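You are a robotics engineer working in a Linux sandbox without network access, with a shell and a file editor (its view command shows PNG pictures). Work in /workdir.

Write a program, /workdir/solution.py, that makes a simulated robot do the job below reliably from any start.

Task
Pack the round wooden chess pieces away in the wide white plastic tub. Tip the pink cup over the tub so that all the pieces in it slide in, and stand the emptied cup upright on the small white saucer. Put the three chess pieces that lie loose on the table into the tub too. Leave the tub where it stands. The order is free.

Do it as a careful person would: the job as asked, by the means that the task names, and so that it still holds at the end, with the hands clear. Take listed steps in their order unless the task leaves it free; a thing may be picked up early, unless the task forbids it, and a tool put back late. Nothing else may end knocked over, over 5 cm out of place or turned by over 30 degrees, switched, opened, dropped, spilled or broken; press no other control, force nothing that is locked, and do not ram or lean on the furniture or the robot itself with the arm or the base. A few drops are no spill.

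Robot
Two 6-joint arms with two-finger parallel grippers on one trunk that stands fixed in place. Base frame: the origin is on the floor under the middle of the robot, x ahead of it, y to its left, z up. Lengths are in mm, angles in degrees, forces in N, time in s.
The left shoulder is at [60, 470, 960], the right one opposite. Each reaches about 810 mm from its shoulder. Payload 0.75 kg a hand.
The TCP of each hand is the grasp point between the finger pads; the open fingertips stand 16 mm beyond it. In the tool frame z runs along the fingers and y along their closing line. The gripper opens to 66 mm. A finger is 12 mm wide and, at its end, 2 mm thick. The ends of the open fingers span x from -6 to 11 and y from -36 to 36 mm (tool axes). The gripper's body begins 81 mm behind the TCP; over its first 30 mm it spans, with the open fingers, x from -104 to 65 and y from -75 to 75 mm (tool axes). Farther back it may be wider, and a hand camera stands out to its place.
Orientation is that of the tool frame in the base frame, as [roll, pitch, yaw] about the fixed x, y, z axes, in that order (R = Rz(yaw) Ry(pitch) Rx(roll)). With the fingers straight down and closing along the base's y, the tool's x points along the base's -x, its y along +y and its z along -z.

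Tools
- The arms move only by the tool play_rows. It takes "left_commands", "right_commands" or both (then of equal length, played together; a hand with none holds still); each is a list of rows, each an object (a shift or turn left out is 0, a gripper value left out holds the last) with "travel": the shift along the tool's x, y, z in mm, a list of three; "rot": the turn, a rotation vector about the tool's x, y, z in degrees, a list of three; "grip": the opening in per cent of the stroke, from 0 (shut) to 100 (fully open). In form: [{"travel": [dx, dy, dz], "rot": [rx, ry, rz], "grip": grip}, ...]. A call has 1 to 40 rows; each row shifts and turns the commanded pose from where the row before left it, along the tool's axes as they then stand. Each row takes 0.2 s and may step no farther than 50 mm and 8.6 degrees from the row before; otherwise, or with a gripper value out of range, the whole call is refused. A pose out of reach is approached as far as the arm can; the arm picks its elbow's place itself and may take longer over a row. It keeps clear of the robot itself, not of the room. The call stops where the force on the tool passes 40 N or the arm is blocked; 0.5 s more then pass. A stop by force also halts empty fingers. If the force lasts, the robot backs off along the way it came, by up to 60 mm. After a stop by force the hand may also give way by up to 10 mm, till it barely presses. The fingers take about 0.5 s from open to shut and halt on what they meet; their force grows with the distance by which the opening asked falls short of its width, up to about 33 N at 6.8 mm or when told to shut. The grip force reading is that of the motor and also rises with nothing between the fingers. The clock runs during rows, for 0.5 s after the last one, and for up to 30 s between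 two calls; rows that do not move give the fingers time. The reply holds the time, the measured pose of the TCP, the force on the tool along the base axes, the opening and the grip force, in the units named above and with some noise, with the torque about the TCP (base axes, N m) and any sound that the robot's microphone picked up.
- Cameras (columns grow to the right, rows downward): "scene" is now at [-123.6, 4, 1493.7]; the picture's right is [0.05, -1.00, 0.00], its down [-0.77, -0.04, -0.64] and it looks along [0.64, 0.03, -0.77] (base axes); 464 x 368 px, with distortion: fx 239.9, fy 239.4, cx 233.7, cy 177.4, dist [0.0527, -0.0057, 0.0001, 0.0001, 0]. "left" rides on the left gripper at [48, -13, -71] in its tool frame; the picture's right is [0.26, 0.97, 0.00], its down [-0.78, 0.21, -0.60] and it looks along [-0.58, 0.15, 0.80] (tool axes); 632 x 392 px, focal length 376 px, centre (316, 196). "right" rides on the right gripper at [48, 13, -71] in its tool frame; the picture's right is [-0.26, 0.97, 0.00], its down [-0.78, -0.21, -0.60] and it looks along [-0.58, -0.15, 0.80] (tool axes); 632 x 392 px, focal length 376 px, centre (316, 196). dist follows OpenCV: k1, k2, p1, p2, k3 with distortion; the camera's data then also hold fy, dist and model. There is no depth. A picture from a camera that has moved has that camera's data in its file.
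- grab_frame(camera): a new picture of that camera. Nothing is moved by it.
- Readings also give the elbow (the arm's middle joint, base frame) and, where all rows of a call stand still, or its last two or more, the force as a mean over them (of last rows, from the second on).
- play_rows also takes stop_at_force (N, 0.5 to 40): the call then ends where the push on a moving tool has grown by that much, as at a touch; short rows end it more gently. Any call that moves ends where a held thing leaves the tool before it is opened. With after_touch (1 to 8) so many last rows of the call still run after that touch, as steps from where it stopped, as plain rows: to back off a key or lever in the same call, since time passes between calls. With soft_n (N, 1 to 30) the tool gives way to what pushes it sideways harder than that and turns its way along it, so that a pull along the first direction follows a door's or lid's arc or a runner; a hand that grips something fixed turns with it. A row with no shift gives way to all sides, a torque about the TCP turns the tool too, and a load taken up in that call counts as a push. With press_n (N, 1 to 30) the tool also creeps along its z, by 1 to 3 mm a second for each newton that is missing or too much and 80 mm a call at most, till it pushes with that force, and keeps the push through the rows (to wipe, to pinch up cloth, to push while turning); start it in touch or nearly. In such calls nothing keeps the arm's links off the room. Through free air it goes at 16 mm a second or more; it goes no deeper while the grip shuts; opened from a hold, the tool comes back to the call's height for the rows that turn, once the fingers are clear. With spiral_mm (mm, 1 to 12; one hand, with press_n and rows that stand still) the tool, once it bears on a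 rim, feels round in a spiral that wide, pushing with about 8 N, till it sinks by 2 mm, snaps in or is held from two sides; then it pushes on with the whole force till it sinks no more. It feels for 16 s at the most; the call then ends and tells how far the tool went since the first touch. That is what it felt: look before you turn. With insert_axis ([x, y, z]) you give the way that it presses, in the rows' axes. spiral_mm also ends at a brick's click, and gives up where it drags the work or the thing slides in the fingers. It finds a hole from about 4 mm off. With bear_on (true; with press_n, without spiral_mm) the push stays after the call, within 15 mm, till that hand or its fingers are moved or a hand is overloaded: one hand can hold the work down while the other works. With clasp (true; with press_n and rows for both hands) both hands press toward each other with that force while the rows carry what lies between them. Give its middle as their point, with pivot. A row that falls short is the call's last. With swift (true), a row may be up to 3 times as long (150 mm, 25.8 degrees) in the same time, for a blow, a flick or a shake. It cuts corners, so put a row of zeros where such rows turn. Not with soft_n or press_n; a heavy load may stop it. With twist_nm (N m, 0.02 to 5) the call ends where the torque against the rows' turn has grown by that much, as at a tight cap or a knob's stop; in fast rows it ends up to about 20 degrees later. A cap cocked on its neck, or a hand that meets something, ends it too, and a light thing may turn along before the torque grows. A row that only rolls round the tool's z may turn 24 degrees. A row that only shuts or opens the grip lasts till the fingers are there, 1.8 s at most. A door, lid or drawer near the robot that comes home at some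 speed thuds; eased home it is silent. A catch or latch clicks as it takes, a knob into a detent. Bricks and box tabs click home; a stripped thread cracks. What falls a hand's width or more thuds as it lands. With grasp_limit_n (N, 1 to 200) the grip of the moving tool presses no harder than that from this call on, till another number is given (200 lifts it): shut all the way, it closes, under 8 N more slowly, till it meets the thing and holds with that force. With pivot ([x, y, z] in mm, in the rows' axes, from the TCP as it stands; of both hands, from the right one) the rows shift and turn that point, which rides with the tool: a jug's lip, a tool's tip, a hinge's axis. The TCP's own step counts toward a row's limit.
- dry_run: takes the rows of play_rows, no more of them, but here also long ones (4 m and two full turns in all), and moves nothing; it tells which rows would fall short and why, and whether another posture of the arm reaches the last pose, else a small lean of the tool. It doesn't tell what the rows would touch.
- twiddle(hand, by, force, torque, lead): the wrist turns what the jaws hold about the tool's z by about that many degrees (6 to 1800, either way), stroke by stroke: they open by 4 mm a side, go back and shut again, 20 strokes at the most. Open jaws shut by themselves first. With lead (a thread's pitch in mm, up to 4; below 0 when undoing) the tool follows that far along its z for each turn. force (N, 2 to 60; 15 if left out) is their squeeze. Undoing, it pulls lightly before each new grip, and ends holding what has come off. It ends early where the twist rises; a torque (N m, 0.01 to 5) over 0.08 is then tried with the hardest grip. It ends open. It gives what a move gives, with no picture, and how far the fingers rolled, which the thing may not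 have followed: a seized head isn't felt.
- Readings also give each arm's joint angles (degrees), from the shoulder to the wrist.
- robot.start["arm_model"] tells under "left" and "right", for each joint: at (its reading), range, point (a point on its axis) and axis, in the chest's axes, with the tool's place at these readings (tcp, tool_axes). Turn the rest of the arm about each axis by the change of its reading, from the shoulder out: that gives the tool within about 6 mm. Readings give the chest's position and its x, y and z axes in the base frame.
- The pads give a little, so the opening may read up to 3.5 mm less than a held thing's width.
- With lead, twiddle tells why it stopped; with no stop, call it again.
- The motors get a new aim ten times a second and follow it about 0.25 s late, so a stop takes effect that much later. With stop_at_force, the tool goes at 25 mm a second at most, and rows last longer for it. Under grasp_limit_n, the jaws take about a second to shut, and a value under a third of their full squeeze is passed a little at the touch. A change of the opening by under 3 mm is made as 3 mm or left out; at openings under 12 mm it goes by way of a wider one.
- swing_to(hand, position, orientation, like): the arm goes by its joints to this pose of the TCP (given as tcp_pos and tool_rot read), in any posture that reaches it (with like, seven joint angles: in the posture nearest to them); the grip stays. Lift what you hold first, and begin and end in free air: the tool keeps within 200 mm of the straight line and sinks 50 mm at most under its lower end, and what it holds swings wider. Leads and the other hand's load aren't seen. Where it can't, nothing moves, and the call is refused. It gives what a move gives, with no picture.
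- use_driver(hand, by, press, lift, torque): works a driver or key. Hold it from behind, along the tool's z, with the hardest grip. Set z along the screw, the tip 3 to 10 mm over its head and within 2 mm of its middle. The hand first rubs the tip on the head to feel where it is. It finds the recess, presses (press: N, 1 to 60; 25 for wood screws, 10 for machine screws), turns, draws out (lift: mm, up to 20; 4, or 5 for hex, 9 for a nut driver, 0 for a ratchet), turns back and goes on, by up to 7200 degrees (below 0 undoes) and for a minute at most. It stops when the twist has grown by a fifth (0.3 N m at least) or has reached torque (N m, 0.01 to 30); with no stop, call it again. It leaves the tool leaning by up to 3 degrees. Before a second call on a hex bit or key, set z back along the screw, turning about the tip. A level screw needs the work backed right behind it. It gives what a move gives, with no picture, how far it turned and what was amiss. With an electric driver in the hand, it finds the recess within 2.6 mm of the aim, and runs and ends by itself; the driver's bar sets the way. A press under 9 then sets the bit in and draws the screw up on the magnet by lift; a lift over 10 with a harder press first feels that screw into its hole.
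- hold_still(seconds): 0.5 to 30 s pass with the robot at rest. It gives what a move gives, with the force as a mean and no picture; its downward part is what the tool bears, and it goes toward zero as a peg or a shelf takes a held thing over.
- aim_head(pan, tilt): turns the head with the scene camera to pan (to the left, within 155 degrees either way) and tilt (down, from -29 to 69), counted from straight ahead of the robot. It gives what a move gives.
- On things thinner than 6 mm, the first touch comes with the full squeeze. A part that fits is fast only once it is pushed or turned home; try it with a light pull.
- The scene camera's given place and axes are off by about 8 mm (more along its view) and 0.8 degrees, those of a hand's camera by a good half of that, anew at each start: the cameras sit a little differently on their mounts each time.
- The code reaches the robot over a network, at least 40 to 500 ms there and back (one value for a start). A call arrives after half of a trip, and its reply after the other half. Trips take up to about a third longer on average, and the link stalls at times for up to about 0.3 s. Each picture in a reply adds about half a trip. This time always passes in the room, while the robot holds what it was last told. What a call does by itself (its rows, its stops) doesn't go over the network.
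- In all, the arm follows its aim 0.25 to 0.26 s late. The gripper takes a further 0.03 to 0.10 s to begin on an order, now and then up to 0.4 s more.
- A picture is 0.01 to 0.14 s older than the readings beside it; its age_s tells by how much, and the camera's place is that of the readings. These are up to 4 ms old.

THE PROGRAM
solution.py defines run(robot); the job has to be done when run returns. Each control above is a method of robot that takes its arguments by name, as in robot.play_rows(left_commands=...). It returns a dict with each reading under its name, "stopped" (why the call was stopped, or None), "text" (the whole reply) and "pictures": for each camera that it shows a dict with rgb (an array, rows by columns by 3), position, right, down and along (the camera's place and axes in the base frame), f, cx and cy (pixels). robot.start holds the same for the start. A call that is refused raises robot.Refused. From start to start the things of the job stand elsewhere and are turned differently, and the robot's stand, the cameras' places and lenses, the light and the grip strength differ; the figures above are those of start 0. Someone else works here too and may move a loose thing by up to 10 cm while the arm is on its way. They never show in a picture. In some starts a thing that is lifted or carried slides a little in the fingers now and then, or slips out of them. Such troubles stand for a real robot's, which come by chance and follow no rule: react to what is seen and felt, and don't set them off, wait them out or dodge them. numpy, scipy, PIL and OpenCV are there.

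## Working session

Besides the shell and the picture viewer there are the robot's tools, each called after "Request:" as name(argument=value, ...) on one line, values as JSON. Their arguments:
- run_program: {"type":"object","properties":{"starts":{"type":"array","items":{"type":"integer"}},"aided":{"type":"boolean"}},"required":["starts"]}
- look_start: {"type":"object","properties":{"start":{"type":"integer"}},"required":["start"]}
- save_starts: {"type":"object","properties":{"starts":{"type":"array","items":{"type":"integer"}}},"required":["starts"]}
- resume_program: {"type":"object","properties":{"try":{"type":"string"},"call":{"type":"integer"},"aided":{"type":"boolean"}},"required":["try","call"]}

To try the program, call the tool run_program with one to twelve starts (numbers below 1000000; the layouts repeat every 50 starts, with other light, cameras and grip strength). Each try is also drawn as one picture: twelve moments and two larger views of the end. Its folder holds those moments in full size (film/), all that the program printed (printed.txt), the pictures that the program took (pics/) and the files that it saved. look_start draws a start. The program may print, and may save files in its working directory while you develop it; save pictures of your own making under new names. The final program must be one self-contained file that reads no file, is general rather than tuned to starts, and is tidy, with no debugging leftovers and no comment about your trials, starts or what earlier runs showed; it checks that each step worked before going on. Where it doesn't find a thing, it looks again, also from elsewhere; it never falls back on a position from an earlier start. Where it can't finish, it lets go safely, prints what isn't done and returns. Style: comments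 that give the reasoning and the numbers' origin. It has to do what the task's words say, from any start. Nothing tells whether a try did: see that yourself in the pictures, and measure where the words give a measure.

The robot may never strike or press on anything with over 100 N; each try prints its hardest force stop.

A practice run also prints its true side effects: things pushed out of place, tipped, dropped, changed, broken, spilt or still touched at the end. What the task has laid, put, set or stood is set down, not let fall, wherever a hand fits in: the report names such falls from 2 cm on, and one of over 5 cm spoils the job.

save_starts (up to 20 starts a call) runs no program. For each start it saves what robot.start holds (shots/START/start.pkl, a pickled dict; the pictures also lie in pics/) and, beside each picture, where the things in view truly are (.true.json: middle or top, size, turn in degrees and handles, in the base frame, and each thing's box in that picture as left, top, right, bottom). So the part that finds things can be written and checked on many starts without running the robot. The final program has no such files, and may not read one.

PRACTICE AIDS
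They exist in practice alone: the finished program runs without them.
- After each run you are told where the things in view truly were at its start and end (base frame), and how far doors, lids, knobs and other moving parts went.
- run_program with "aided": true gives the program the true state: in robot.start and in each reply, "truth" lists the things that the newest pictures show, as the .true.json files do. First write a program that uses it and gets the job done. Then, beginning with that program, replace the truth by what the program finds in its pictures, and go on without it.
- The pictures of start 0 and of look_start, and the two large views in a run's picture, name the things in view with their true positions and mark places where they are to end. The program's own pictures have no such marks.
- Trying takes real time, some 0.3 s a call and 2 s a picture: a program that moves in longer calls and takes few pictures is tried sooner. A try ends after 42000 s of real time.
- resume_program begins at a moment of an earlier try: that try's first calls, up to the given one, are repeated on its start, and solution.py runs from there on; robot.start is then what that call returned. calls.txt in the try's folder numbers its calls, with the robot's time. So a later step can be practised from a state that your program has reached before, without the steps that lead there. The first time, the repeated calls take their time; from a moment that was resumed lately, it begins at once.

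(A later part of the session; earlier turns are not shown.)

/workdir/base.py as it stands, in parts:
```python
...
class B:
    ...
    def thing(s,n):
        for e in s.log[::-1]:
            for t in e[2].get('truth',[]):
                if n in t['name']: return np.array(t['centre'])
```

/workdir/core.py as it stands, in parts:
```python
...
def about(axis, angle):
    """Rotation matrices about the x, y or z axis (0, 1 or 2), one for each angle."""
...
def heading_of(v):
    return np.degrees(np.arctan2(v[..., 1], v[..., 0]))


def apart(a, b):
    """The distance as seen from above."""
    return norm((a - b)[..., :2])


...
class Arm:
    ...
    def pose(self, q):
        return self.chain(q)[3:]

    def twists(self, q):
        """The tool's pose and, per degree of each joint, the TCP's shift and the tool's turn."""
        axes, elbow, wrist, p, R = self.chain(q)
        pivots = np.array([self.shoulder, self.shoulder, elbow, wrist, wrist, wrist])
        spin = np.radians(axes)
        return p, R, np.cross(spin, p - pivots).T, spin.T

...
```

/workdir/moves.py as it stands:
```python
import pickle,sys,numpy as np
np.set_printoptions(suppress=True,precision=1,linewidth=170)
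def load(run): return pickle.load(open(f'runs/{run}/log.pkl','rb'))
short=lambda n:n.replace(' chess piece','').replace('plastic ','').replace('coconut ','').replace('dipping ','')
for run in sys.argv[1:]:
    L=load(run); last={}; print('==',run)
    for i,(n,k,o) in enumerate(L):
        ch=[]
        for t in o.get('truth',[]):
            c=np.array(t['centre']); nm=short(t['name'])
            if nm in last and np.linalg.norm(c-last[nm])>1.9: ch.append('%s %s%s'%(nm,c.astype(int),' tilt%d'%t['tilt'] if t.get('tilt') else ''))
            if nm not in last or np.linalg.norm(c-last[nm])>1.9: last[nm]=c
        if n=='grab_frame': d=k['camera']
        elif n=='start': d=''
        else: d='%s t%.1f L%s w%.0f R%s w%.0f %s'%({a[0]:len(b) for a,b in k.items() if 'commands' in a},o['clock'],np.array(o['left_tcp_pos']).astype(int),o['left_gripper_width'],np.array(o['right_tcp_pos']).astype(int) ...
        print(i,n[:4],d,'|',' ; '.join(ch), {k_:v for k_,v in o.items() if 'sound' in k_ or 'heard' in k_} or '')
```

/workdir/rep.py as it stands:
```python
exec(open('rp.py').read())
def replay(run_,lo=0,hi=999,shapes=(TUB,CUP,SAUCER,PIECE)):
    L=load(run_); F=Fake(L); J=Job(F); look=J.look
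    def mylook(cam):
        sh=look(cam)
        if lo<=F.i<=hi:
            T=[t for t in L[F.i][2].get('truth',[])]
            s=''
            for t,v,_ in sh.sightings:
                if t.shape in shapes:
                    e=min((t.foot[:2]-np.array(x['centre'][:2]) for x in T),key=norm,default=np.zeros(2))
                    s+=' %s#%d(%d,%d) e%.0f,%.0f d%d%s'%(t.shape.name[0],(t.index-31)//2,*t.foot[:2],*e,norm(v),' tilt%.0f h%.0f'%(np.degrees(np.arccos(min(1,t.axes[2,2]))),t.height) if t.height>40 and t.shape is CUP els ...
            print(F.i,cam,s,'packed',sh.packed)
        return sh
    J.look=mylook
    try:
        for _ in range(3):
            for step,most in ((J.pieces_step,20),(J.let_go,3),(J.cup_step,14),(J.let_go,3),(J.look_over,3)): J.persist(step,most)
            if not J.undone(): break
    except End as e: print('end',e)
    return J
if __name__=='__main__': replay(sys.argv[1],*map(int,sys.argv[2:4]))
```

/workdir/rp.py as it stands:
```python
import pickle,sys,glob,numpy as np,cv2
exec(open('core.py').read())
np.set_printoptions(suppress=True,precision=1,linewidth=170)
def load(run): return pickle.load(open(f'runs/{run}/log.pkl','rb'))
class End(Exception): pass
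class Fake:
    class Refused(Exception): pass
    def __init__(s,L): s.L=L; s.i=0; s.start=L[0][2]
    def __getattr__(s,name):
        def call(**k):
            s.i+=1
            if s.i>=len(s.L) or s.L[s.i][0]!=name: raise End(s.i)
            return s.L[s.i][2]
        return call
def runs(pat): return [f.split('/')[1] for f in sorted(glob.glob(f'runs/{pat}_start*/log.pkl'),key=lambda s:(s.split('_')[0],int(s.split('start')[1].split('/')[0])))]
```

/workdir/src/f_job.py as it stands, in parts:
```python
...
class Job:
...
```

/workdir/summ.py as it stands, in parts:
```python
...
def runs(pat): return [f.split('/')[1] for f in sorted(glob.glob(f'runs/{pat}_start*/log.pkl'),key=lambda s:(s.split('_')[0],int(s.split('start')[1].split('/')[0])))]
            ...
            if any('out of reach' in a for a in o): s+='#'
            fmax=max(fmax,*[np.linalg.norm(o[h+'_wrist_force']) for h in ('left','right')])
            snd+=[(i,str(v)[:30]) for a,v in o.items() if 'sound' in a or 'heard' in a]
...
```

View /workdir/view/m.png

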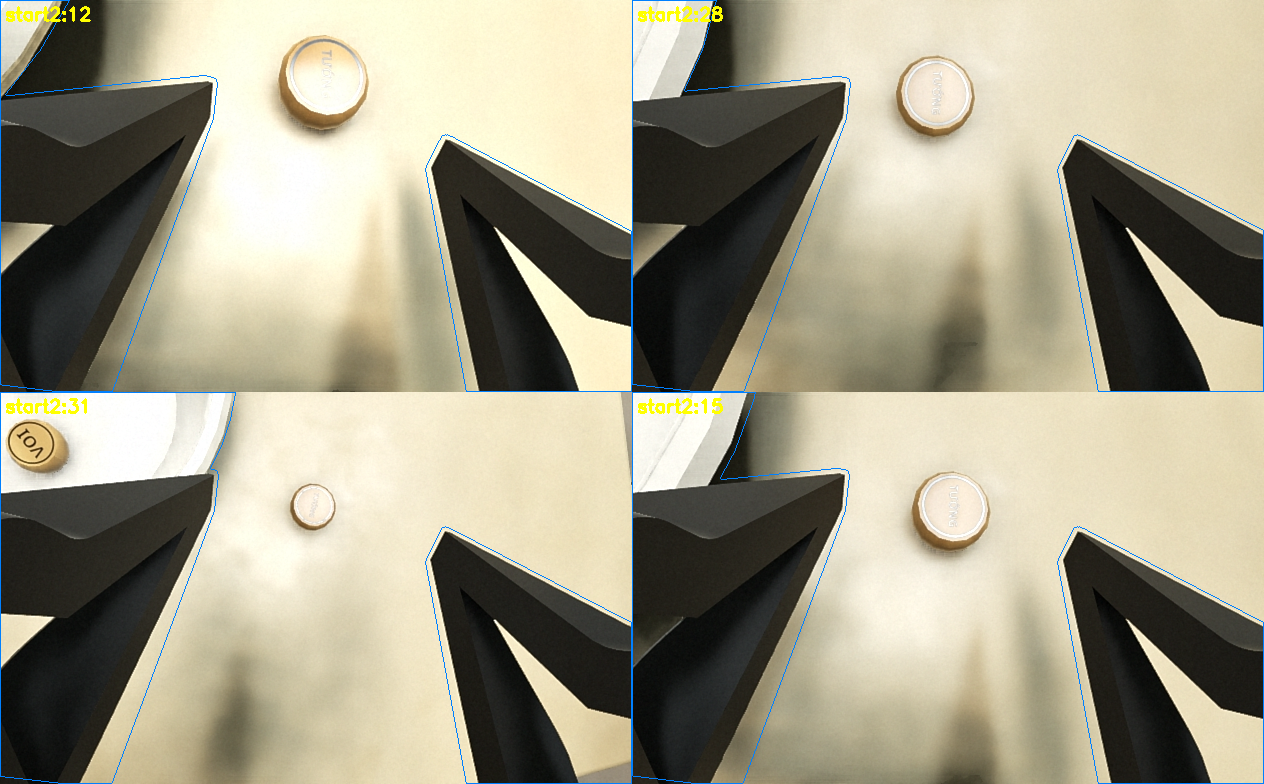

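```bash
cd /workdir && cat > g1.py <<'E'
exec(open('rep.py').read().split("if __name__")[0])
import io,contextlib
grip=Job.grip; out=[]
def mygrip(J,arm,thing,width,**o):
    goal=arm.goal; p0,R0=arm.pose(goal); H=about(2,heading_of(p0-arm.shoulder))
    try: return grip(J,arm,thing,width,**o)
    finally:
        F=J.robot; r=F.L[F.i][2]; p,R=arm.pose(arm.joints)
        out.append('%s%s reach%d tilt%2.0f err%s dq%s F%s table%.1f'%(thing.shape.name[0],arm.name[0],apart(p,arm.shoulder),np.degrees(np.arccos(min(1,-R0[2,2]))),(p-p0)@H,(arm.joints-goal)[:3],np.round(np.array(r[arm.name+'_wrist_force'])@H).astype(int),J.world.table))
Job.grip=mygrip
for run_ in runs(sys.argv[1]):
    out.clear()
    with contextlib.redirect_stdout(io.StringIO()): replay(run_)
    print(run_[4:],'\n   '.join(['']+out))
E
python3 g1.py 013 | grep -v "^   c" | cut -c1-110; python3 st1.py 013 | cut -c1-150; for s in 7 10 11; do python3 moves.py 013_start$s | sed 's/detergent[^;]*;\?//g'| grep -B2 basin | cut -c1-150; done
```

```text
start2 
   pl reach482 tilt 0 err[ 0.4 -0.5 -0.7] dq[-0.1  0.2 -0.3] F[-13   0   6] table731.3
   pl reach657 tilt45 err[-1.8  0.6 -0.6] dq[ 0.1 -0.3  0.7] F[18 -3 -4] table731.0
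   pl reach540 tilt 0 err[ 0.8 -3.5  7.9] dq[-0.3 -1.2  0.8] F[ 0 -1  6] table731.1
start3 
   pr reach419 tilt 0 err[-0.4 -0.1 -0.4] dq[ 0.1 -0.   0.1] F[4 0 6] table730.4
   pl reach551 tilt 0 err[ 2.3  1.1 -1.5] dq[ 0.   0.5 -0.8] F[-15   0   4] table729.5
   pr reach478 tilt 0 err[ 0.4  1.3 -1.5] dq[0.1 0.1 0.1] F[-12   0   6] table729.6
start4 
   pr reach467 tilt 0 err[2.9 1.3 0.1] dq[ 0.3  0.2 -0.5] F[-11  -2   5] table729.5
   pr reach521 tilt 0 err[-0.7 -0.9 -2.3] dq[-0.1  0.3 -0. ] F[ 8  1 10] table729.3
   pr reach583 tilt 0 err[7.8 0.3 7.5] dq[ 0.1 -0.1 -1.2] F[15  0  6] table729.3
   pl reach449 tilt12 err[-0.2  1.8 -0.8] dq[0.1 0.1 0. ] F[-1  0  7] table729.5
start7 
   pr reach450 tilt 0 err[ 0.6 -5.6  0.4] dq[-0.4  0.  -0.2] F[ 0 -4 10] table728.7
   pr reach463 tilt 0 err[0.3 0.2 1.3] dq[-0.1 -0.3  0.3] F[ 8  1 13] table729.4
   pr reach322 tilt12 err[-4.  -2.4  0.3] dq[-0.5 -0.3  0.7] F[-10  -3  17] table729.0
start8 
   pl reach561 tilt 0 err[ 1.9 -0.3  2.3] dq[ 0.  -0.2 -0.2] F[-15   0   6] table730.6
   pr reach393 tilt 0 err[2.3 0.4 2.1] dq[-0.1 -0.3  0.1] F[-5  0  9] table730.8
   pr reach532 tilt 0 err[-1.9  0.1 -1.8] dq[-0.1 -0.1  0.6] F[ 6 -1  7] table731.1
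start9 
   pl reach439 tilt 0 err[0.6 1.9 0.2] dq[ 0.2  0.1 -0.3] F[-2  0 13] table729.4
   pl reach556 tilt 0 err[-0.4  0.  -0.3] dq[0.1 0.  0. ] F[-11  -1   9] table729.7
   pr reach409 tilt 0 err[2.2 0.  1.5] dq[-0.  -0.3  0.1] F[-8  0  6] table730.4
start10 
   pl reach602 tilt12 err[ 3.4 -0.6  1. ] dq[-0.   0.3 -0.8] F[-20  -1   6] table729.9
   pr reach383 tilt 0 err[ 3.  -1.8  0.2] dq[-0.2  0.1 -0.2] F[-13  -2   9] table729.8
   pr reach316 tilt 0 err[ 5.  -2.6 -0.2] dq[-0.3  0.4 -0.8] F[-6  0  7] table730.1
start11 
   pr reach467 tilt 0 err[2.5 0.5 1.4] dq[ 0.2 -0.2 -0. ] F[-9  1  6] table730.0
   pr reach487 tilt 0 err[-1.7 -1.3  2.1] dq[-0.2 -0.5  0.5] F[-6  1  5] table729.1
   pr reach409 tilt 0 err[1.6 1.6 2.4] dq[ 0.1 -0.1 -0.5] F[0 0 8] table728.9
start14 
   pl reach532 tilt 0 err[2.6 2.8 2. ] dq[ 0.3  0.  -0.5] F[-19   2  10] table729.3
   pl reach551 tilt 0 err[ 2.9 -0.5  2.7] dq[-0.1  0.1 -0.7] F[-23   1  11] table729.7
   pr reach520 tilt 0 err[ 2.2  1.7 -0.3] dq[ 0.1  0.1 -0.2] F[-15   0   6] table729.7
   pl reach562 tilt 0 err[-0.3  1.2  2.3] dq[ 0.1 -0.2 -0.2] F[ 9 -1 14] table729.8
start15 
   pr reach406 tilt 0 err[-3.5  0.  -1.5] dq[-0.  -0.   0.5] F[-7  0  8] table730.3
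   pr reach512 tilt 0 err[-1.5  0.2 -1.2] dq[ 0.1 -0.   0.4] F[10  1 10] table730.3
   pr reach475 tilt12 err[-2.3 -0.  -0.5] dq[-0.  -0.1  0.3] F[-1 -1 12] table730.0
start16 
   pr reach447 tilt 0 err[ 1.  -6.7 -1.6] dq[-0.7  0.4 -0.4] F[ 3 -3  9] table729.4
   pr reach508 tilt 0 err[ 1.9 -1.5 -1.7] dq[-0.1  0.4 -0.5] F[-4  0  6] table729.9
   pr reach460 tilt12 err[ 0.8  0.4 -1.4] dq[0.  0.2 0. ] F[-9  0  4] table729.8
start17 
   pl reach492 tilt24 err[-1.8  2.7  1. ] dq[ 0.4 -0.2  0.2] F[-1  3 12] table730.0
   pr reach540 tilt 0 err[ 2.6  0.6 -1.2] dq[ 0.1  0.5 -0.7] F[-21   0   5] table730.3
   pr reach476 tilt 0 err[-1.2 -0.5 -1. ] dq[ 0.1 -0.   0.3] F[-12   0   8] table730.4
Stopped: stopped in row 4 (left hand): the force on the tool passed its limit at 40 N (the readings are from after the stop); the commanded pose is no
start2 est [-4.2 -1.9 55.4] true [-5.8 -0.  56. ] err [ 1.6 -1.9 -0.6] tilt est 1.0 true 1 -> final [0. 0.] 9 saucer moved [-1.5  2.6] dq [ 0.6  3.4 -
start2 est [-5.8 -5.9 56.6] true [-5.4 -4.9 57. ] err [-0.4 -1.  -0.4] tilt est 1.9 true 2 -> final [0. 0.] 0 saucer moved [0. 0.] dq [ 0.5  3.5  0.  
start3 est [ 0.1  0.9 49.5] true [-0.9  1.1 49. ] err [ 1.  -0.2  0.5] tilt est 0.6 true 1 -> final [ 1.  -0.1] 1 saucer moved [-2.9  1.4] dq [-0.1  2
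Stopped: the piece slipped out of the right hand
start4 est [-1.1 -0.3 48.3] true [-2.7 -0.7 48. ] err [1.7 0.4 0.3] tilt est 0.2 true 0 -> final [0. 0.] 6 saucer moved [-2.7 -0.7] dq [-0.2  2.  -0.4
start7 est [-2.4  2.1 51. ] true [-2.6  1.5 50. ] err [0.1 0.5 1. ] tilt est 0.4 true 1 -> final [0. 0.] 2 saucer moved [-1.7  1. ] dq [-0.2  2.2 -0.1
start8 est [ 0.8  0.1 50. ] true [ 0.  0. 49.] err [0.8 0.1 1. ] tilt est 0.4 true 0 -> final [0. 0.] 1 saucer moved [ 1.9 -1.2] dq [ 0.1  2.3 -0.6 -0
start9 est [-1.7  0.8 49.9] true [-2.7  1.2 49. ] err [ 1.  -0.4  0.9] tilt est 0.4 true 0 -> final [0. 0.] 0 saucer moved [-1.4  1.7] dq [-0.1  2.2 -
start9 est [ 0.1 -0.4 48.8] true [-1.8  0.8 48. ] err [ 2.  -1.2  0.8] tilt est 0.0 true 1 -> final [0. 0.] 1 saucer moved [-0.5  1.3] dq [-0.   2.  -
start10 est [ 0.3  1.6 46.6] true [-0.9  0.5 46. ] err [1.2 1.1 0.6] tilt est 0.2 true 1 -> final [0. 0.] 0 saucer moved [-0.5 -0.9] dq [ 0.   1.5 -0.
start11 est [-1.3  2.5 49.8] true [-1.8  2.6 51. ] err [ 0.5 -0.  -1.2] tilt est 0.8 true 3 -> final [0. 0.] 3 saucer moved [0. 0.] dq [-0.1  2.  -0.1
start14 est [ 0.5  0.8 47.8] true [-0.8  0.6 46. ] err [1.3 0.3 1.8] tilt est 0.4 true 0 -> final [0. 0.] 0 saucer moved [-1.  2.] dq [ 0.   2.  -0.5 
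start15 est [ 0.1  0.7 49. ] true [-0.9  0.5 48. ] err [0.9 0.2 1. ] tilt est 0.4 true 1 -> final [0. 0.] 0 saucer moved [ 0.7 -2.7] dq [ 0.1  2.2 -0.
start16 est [-1.4  0.4 50. ] true [ 0.  0. 50.] err [-1.4  0.4 -0. ] tilt est 0.6 true 0 -> final [0. 0.] 0 saucer moved [ 1.9 -1.2] dq [ 0.2  2.2 -0.
start17 est [-0.1  1.  48.1] true [-1.2  1.6 48. ] err [ 1.  -0.6  0.1] tilt est 0.2 true 1 -> final [0. 0.] 1 saucer moved [-1.2  1.6] dq [ 0.   1.8 
39 play {'r': 11} t47.7 L[ 329  409 1009] w66 R[470   2 825] w30  | black elephant [476   2 819] tilt5 ;   
40 grab right |   
41 play {'r': 4} t50.0 L[ 329  409 1009] w66 R[469   3 748] w44  | basin [497 -22 760] ; black general [524 -23 741] ; black elephant [479   2 741] ; 
4 play {'l': 7} t6.8 L[485  72 827] w31 R[ 329 -397 1013] w66  | red horse [488  65 820] ;  
5 grab left |   
6 play {'l': 4} t8.7 L[484  73 748] w45 R[ 328 -397 1013] w66  | basin [502  34 760] ; red horse [485  65 741] ;   
--
10 play {'r': 14} t17.5 L[ 329  405 1009] w66 R[481   4 829] w30  | black general [486   9 824] tilt19 ;   
11 grab right |   
12 play {'r': 4} t19.4 L[ 328  405 1009] w66 R[484  -2 750] w44  | basin [502  32 760] ; black general [491   2 741] ;   
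4 play {'r': 15} t8.1 L[ 325  391 1013] w66 R[556 -36 837] w30  | red horse [563 -30 826] tilt24 ;   
5 grab right |   
6 play {'r': 4} t10.0 L[ 324  391 1013] w66 R[552 -35 752] w44  | basin [577  -3 760] ; red horse [555 -27 741] ;   
--
12 grab left | black general [557  18 816] tilt35 ;   
13 play {'r': 4} t20.2 L[ 324  391 1013] w66 R[559  24 768] w44  | black general [562  21 741] ;   
14 play {'r': 10} t22.9 L[ 324  391 1013] w66 R[ 341 -157  801] w66  | basin [575  -4 760] ; black general [559  21 741] ; red horse [552 -28 741] 
```

```bash
cd /workdir && cat > lag9.py <<'E'
exec(open('rep.py').read().split("if __name__")[0])
import io,contextlib
play=Job.play; D=[]
def myplay(J,**o):
    pre=[(a,np.array([a.joints]+[r.joints for r in a.queue])) for a in J.arms if a.queue]
    play(J,**o)
    for a,Q in pre:
        d=np.diff(Q,axis=0); way=np.zeros(6)
        for row in d: way=np.where(np.abs(row)>0.1,np.sign(row),way)
        p,R=a.pose(a.joints)
        D.append((cur,a.name,way,(a.command-a.read)-a.lag,p[2],a.twists(a.joints)[2]))
Job.play=myplay
for cur in runs('012')+runs('013'):
    with contextlib.redirect_stdout(io.StringIO()): replay(cur)
pickle.dump(D,open('lag9.pkl','wb'))
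E
python3 lag9.py; cat > lag10.py <<'E'
import pickle,numpy as np
np.set_printoptions(suppress=True,precision=2,linewidth=170)
D=pickle.load(open('lag9.pkl','rb'))
low=[d for d in D if d[4]<790]
for w in (1,-1):
    print(w,'mean',np.array([np.mean([d[3][j] for d in low if d[2][j]==w]) for j in range(6)]),'sd',np.array([np.std([d[3][j] for d in low if d[2][j]==w]) for j in range(6)]),[sum(d[2][j]==w for d in low) for j in range(6)])
for g in (0,0.15,0.3,0.5):
  for cond in (790,2000):
    B={}; E=[]
    for run,arm,way,res,z,Jc in D:
        b=B.setdefault((run,arm),np.zeros((3,6))); i=(way+1).astype(int); j=np.arange(6)
        e=res-b[i,j]*(way!=0)
        if z<790: E.append(Jc@e)
        if z<cond: b[i,j]+=g*e
    E=np.array(E); print(g,cond,'rms',np.sqrt((E**2).mean(0)),'p95',np.percentile(np.abs(E),95,0),'max',np.abs(E).max(0))
E
python3 lag10.py; python3 rep.py 013_start9 30 | cut -c1-140; for r in 012 013; do for s in $(ls runs | grep ^$r); do python3 rep.py $s | grep -o "d1[0-9][0-9] tilt[0-9]*" | head -1 | tr '\n' ' '; done; done
```

```text
1 mean [ 0.06 -0.07 -0.13 -0.18  0.14 -0.17] sd [0.23 0.51 0.83 0.33 0.29 0.39] [np.int64(48), np.int64(157), np.int64(89), np.int64(65), np.int64(4), np.int64(85)]
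-1 mean [ 0.05 -0.1   0.03  0.14  0.11  0.2 ] sd [0.31 0.5  0.71 0.31 0.47 0.38] [np.int64(85), np.int64(10), np.int64(75), np.int64(81), np.int64(163), np.int64(78)]
0 790 rms [2.57 2.34 3.35] p95 [5.28 3.83 6.84] max [11.69 14.4  10.4 ]
0 2000 rms [2.57 2.34 3.35] p95 [5.28 3.83 6.84] max [11.69 14.4  10.4 ]
0.15 790 rms [2.42 2.3  3.15] p95 [4.91 4.13 6.38] max [12.26 14.64  9.82]
0.15 2000 rms [2.41 2.47 3.34] p95 [4.9  4.66 6.59] max [12.72 14.56 10.4 ]
0.3 790 rms [2.55 2.35 3.24] p95 [4.92 4.25 6.94] max [12.56 15.09 11.25]
0.3 2000 rms [2.65 2.59 3.44] p95 [5.13 5.05 6.95] max [13.41 14.99 11.97]
0.5 790 rms [2.82 2.48 3.49] p95 [4.89 4.54 6.54] max [12.6  15.94 14.07]
0.5 2000 rms [3.09 2.86 3.82] p95 [6.41 5.37 8.02] max [14.06 15.8  17.36]
30 left  packed 0
32 right  t#0(574,47) e-5,-1 d619 packed 0
33 scene  t#0(574,47) e-5,-1 d979 packed 0
34 left  packed 0
37 left  c#8(250,126) e-3,2 d185 tilt10 h47 s#2(247,126) e-5,1 d212 packed 0
39 left  c#8(251,127) e-2,2 d172 tilt10 h47 s#2(248,126) e-5,1 d199 packed 0
42 right  t#0(573,46) e-7,-2 d620 packed 0
43 scene  t#0(573,46) e-7,-2 d980 packed 0
44 left  packed 0
47 left  c#9(244,126) e-9,1 d177 tilt4 h47 s#2(247,126) e-5,1 d211 packed 0
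49 scene  t#0(573,47) e-7,-2 d989 c#9(246,126) e-6,1 d856 tilt0 h47 packed 0
50 left  t#0(573,47) e-7,-2 d562 packed 0
d190 tilt1 d187 tilt1 d170 tilt2 d188 tilt5 d165 tilt1 d173 tilt3 d184 tilt10 d167 tilt1 d184 tilt7 d175 tilt2 d181 tilt1 d185 tilt10 
```

```bash
cd /workdir && wc -l src/*.py && cat build.sh && cat src/a_geometry.py src/b_arm.py
```

```text
   87 src/a_geometry.py
  201 src/b_arm.py
  235 src/c_view.py
  318 src/d_world.py
  217 src/e_plan.py
  431 src/f_job.py
 1489 total
cat src/*.py > core.py; cat core.py debug_tail.py > solution.py; python3 -c "import solution"
"""Pack the chess pieces into the tub and stand the emptied cup on the saucer.

The motors' readings miss the hand's true pose by some degrees, mostly because each joint has a
fixed offset. So every picture feeds one least-squares fit of these offsets, the cameras' mounts
and the things' places, and all moves are planned for the true arm. The loose pieces go first,
which clears the table for the cup. The cup is taken across its sides with the hand camera on
top: half a roll of the wrist then tips it, and the camera looks into it all the while.

Lengths are in mm and angles in degrees, in the robot's base frame unless said otherwise.
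"""
from collections import namedtuple
from functools import partial

import cv2
import numpy as np

# ---------------------------------------------------------------------------------- geometry

UP = np.array([0.0, 0.0, 1.0])
CIRCLE = np.array([[np.cos(a), np.sin(a), 0] for a in np.radians(np.arange(0, 360, 7.5))])


def norm(v):
    return np.linalg.norm(v, axis=-1)


def unit(v):
    return v / norm(v)[..., None]


def turn(vector):
    """The rotation matrix of a rotation vector."""
    return cv2.Rodrigues(np.radians(np.array(vector, float)))[0]


def turn_vector(R):
    return np.degrees(cv2.Rodrigues(R)[0].ravel())


def about(axis, angle):
    """Rotation matrices about the x, y or z axis (0, 1 or 2), one for each angle."""
    angle = np.radians(angle)
    i, j = (axis + 1) % 3, (axis + 2) % 3
    R = np.zeros(np.shape(angle) + (3, 3))
    R[..., axis, axis] = 1
    R[..., i, i] = R[..., j, j] = np.cos(angle)
    R[..., j, i] = np.sin(angle)
    R[..., i, j] = -R[..., j, i]
    return R


def aim(heading, tilt, roll=0):
    """Tool axes with the fingers tilted from straight down toward the heading.

    The closing line is level at roll 0, with the hand camera on the side away from the heading.
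    """
    return about(2, heading) @ about(1, 180 - np.asarray(tilt)) @ about(2, roll)


def upright(axis):
    """Tool axes at heading 0 in which an axis, given in tool axes, points straight up."""
    side = unit(np.cross(axis, [0, 0, 1]))
    return np.array([np.cross(side, axis), side, axis])


def heading_of(v):
    return np.degrees(np.arctan2(v[..., 1], v[..., 0]))


def apart(a, b):
    """The distance as seen from above."""
    return norm((a - b)[..., :2])


def cross_matrix(v):
    return np.array([[0, -v[2], v[1]], [v[2], 0, -v[0]], [-v[1], v[0], 0]])


def grid(*values):
    """All combinations of the values, as one flat array for each."""
    return [a.ravel() for a in np.meshgrid(*values, indexing='ij')]


def box(xs, ys, zs):
    return np.stack(grid(xs, ys, zs), -1).astype(float)


# --------------------------------------------------------------------------------------- arm

# The links as arm_model gives them, with the arm standing straight up at zero readings.
UPPER_ARM = np.array([59.5, 0, 300])
FOREARM = 300.0
HAND = 199.8
JOINT_AXES = (2, 1, 1, 2, 1, 2)

# The hand in tool axes, from the gripper's data and its pictures. A finger's y counts outward
# from its pad; it is slim at the tip and widens toward the rail that carries it.
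FINGER = np.array([[7.4, 0, 16.4], [-2.6, 0, 16], [7.4, 2, 16], [-2.6, 2, 16],
                   [22, 0, -50], [-19, 0, -50], [22, 26, -50], [-19, 26, -50]])
BODY = np.vstack([box((-20, 20), np.linspace(-75, 75, 7), (-68, -111)),     # rail
                  box((40, 66), (-30, 0, 30), (-58, -105)),                 # camera
                  box((-104, -62), (-22, 22), (-92, -135)),                 # bracket
                  box((-33, 33), (-33, 33), (-111, -170, -230))])           # wrist
OPEN = 66.0

# A joint stops short of its aim by its friction, and the arm's weight pulls on the shoulder and
# the elbow. These are the gaps between commanded and read angles after a move either way, and
# for an arm that has not moved yet. The shoulder's grows with each mm that the wrist is out.
LAG_RISING = np.array([0.15, 0.4, 0.15, 0.3, 0.25, 0.3])
LAG_FALLING = np.array([-0.15, 0, -0.85, -0.3, -0.35, -0.3])
LAG_PER_REACH = np.array([0, -0.0039, 0, 0, 0, 0])
LAG_UNMOVED = np.array([0, -0.35, -0.3, 0, 0, 0])

# Paces, as the most mm and degrees in one row of 0.2 s.
FREE, CARRY, GENTLE = (100, 20), (60, 15), (24, 7)

Row = namedtuple('Row', 'command grip joints')


def fingers(width):
    return [(FINGER + [0, width / 2, 0]) * [1, side, 1] for side in (-1, 1)]


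def beside(q, other):
    """Whether two postures are so alike that the hand is within some 3 cm and 15 degrees."""
    return (np.abs(q - other) < (3, 4, 6, 20, 8, 20)).all(-1)


class Load:
    """A thing in the hand: its place and axes in tool axes, and the opening that holds it."""

    def __init__(self, thing, p, R, width):
        self.shape, self.width = thing.shape, width
        self.place = (thing.place - p) @ R * [1, 0, 1]      # the jaws centre it
        self.axes = R.T @ thing.axes

    @property
    def points(self):
        return self.shape.points[::4] @ self.axes.T + self.place

    @property
    def tilt(self):
        """The tool's tilt at roll 0 with which it stands upright."""
        return np.degrees(np.arctan2(-self.axes[0, 2], -self.axes[2, 2]))


class Arm:
    """One arm's kinematics, state and queued rows. Its joint angles all count right-handed."""

    def __init__(self, name, start):
        model = start['arm_model'][name]
        self.name = name
        self.used = [i for i, axis in enumerate(model['axis']) if norm(axis) > 0.5]
        self.sign = np.where(np.equal(JOINT_AXES, 2), np.sign(model['axis'][0][2]), 1)
        self.limits = np.sort(np.array(model['range'])[self.used] * self.sign[:, None]).T
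        self.shoulder = np.add(start['chest position'], model['point'][1])
        self.offset = np.zeros(6)       # true joint angles less the read ones
        self.load = None
        self.queue = []
        self.take_reading(start)
        self.command, self.lag = self.read + LAG_UNMOVED, LAG_UNMOVED
        p, R = self.pose(self.read)
        position, axes = given_pose(start['pictures'][name])
        self.mount = R.T @ (position - p), R.T @ axes

    def take_reading(self, reply):
        roll, pitch, yaw = reply[self.name + '_tool_rot']
        R = about(2, yaw) @ about(1, pitch) @ about(0, roll)
        q = np.array(reply[self.name + '_joint angles'])[self.used] * self.sign
        self.read = self.refine(q, reply[self.name + '_tcp_pos'], R)
        self.width = reply[self.name + '_gripper_width']

    @property
    def joints(self):
        """The true joint angles now."""
        return self.read + self.offset

    @property
    def goal(self):
        """The true joint angles after the queued rows."""
        return self.queue[-1].joints if self.queue else self.joints

    def chain(self, q):
        """Each joint's axis, and the elbow, wrist, TCP and tool axes, for any number of q."""
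        frames = [about(2, q[..., 0])]
        for i in range(1, 6):
            frames.append(frames[-1] @ about(JOINT_AXES[i], q[..., i]))
        elbow = self.shoulder + frames[1] @ UPPER_ARM
        wrist = elbow + FOREARM * frames[2][..., 2]
        axes = [frame[..., axis] for frame, axis in zip(frames, JOINT_AXES)]
        return axes, elbow, wrist, wrist + HAND * axes[5], frames[5]

    def pose(self, q):
        return self.chain(q)[3:]

    def twists(self, q):
        """The tool's pose and, per degree of each joint, the TCP's shift and the tool's turn."""
        axes, elbow, wrist, p, R = self.chain(q)
        pivots = np.array([self.shoulder, self.shoulder, elbow, wrist, wrist, wrist])
        spin = np.radians(axes)
        return p, R, np.cross(spin, p - pivots).T, spin.T

    def refine(self, q, p, R):
        """Joint angles beside q that give this pose; poses are read more finely than angles."""
        at, axes, shift, spin = self.twists(q)
        J = np.vstack([shift, 100 * spin])
        miss = np.r_[p - at, 100 * np.radians(turn_vector(R @ axes.T))]
        return q + np.linalg.solve(J.T @ J + 0.05 * np.eye(6), J.T @ miss)

    def solve(self, p, R):
        """Joint angles for tool poses, NaN if out of reach.

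        The wrist always bends the same way, so that no move passes through its straight pose.
        """
        wrist = p - HAND * R[..., 2] - self.shoulder
        waist = heading_of(wrist)
        upper, span = norm(UPPER_ARM), norm(wrist)
        span = np.where((span > 120) & (span < upper + FOREARM - 6), span, np.nan)
        line = np.arctan2(norm(wrist[..., :2]), wrist[..., 2])
        up = np.arccos((upper**2 + span**2 - FOREARM**2) / (2 * upper * span))
        down = np.arccos((FOREARM**2 + span**2 - upper**2) / (2 * FOREARM * span))
        shoulder = np.degrees(line - up - np.arctan2(UPPER_ARM[0], UPPER_ARM[2]))
        forearm = np.degrees(line + down)
        M = np.swapaxes(about(2, waist) @ about(1, forearm), -1, -2) @ R
        return np.stack([waist, shoulder, forearm - shoulder, heading_of(M[..., 2]),
                         np.degrees(np.arccos(np.clip(M[..., 2, 2], -1, 1))),
                         np.degrees(np.arctan2(M[..., 2, 1], -M[..., 2, 0]))], -1)

    def shifted(self, q, by):
        """The posture with the tool shifted, or q itself where the joints don't allow that."""
        p, R = self.pose(q)
        new = self.solve(p + by, R)
        read = new - self.offset
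        allowed = (read > self.limits[0]) & (read < self.limits[1]) & (np.abs(new - q) < 90)
        return new if allowed.all() else q

    def parts(self, q):
        """Corner points of the arm's convex parts: fingers and load, then hand and links."""
        _, elbow, wrist, p, R = self.chain(q)
        cube = box(*[(-28, 28)] * 3)
        front = fingers(self.width) + ([self.load.points] if self.load else [])
        return ([part @ R.T + p for part in front],
                [BODY @ R.T + p] + [np.vstack([cube + end, cube + elbow])
                                    for end in (wrist, self.shoulder)])

    def move(self, q, pace, grip=None, creep=False):
        """Queue rows to the true joint angles q.

        To creep is to go on a little as the last call went, with the lag which that one showed.
        """
        start = self.goal
        step = q - start
        reach = apart(self.chain(q)[2], self.shoulder)
        lag = np.where(step > 0, LAG_RISING, LAG_FALLING + reach * LAG_PER_REACH)
        lag = self.command - self.read if creep else np.where(np.abs(step) < 0.3, self.lag, lag)
        if pace is GENTLE and not creep and np.abs(lag - self.lag).max() > 0.9:
            # A joint that turns back would start late, and the hand would leave its line.
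            self.queue.append(Row(start - self.offset + lag, grip, start))
        self.lag = lag
        p, R = self.pose(start + np.linspace(0, 1, 7)[:, None] * step)
        swing = max(norm(turn_vector(a.T @ b)) for a, b in zip(R, R[1:]))
        count = max(6 * norm(np.diff(p, axis=0)).max() / pace[0], 6 * swing / pace[1],
                    np.abs(step).max() / 25)
        for joints in np.linspace(start, q, int(count) + 2)[1:]:
            self.queue.append(Row(joints - self.offset + lag, grip, joints))

    def stay(self, grip=None):
        self.queue.append(Row(self.queue[-1].command if self.queue else self.command, grip, self.goal))

    def take_rows(self, count):
        """The next rows of the queue in the form that play_rows takes."""
        while len(self.queue) < count:
            self.stay()
        rows, self.queue = self.queue[:count], self.queue[count:]
        p, R = self.pose(np.array([self.command] + [row.command for row in rows]))
        self.command = rows[-1].command
        return [{'travel': (R[i].T @ (p[i + 1] - p[i])).tolist(),
                 'rot': turn_vector(R[i].T @ R[i + 1]).tolist(),
                 **({} if row.grip is None else {'grip': row.grip})} for i, row in enumerate(rows)]

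    def drop_rows(self, stopped):
        """After a stop the robot aims at the read pose; out of reach it keeps its last aim."""
        self.queue = []
        if stopped:
            self.lag = np.zeros(6)
        self.command = self.read + self.lag
```

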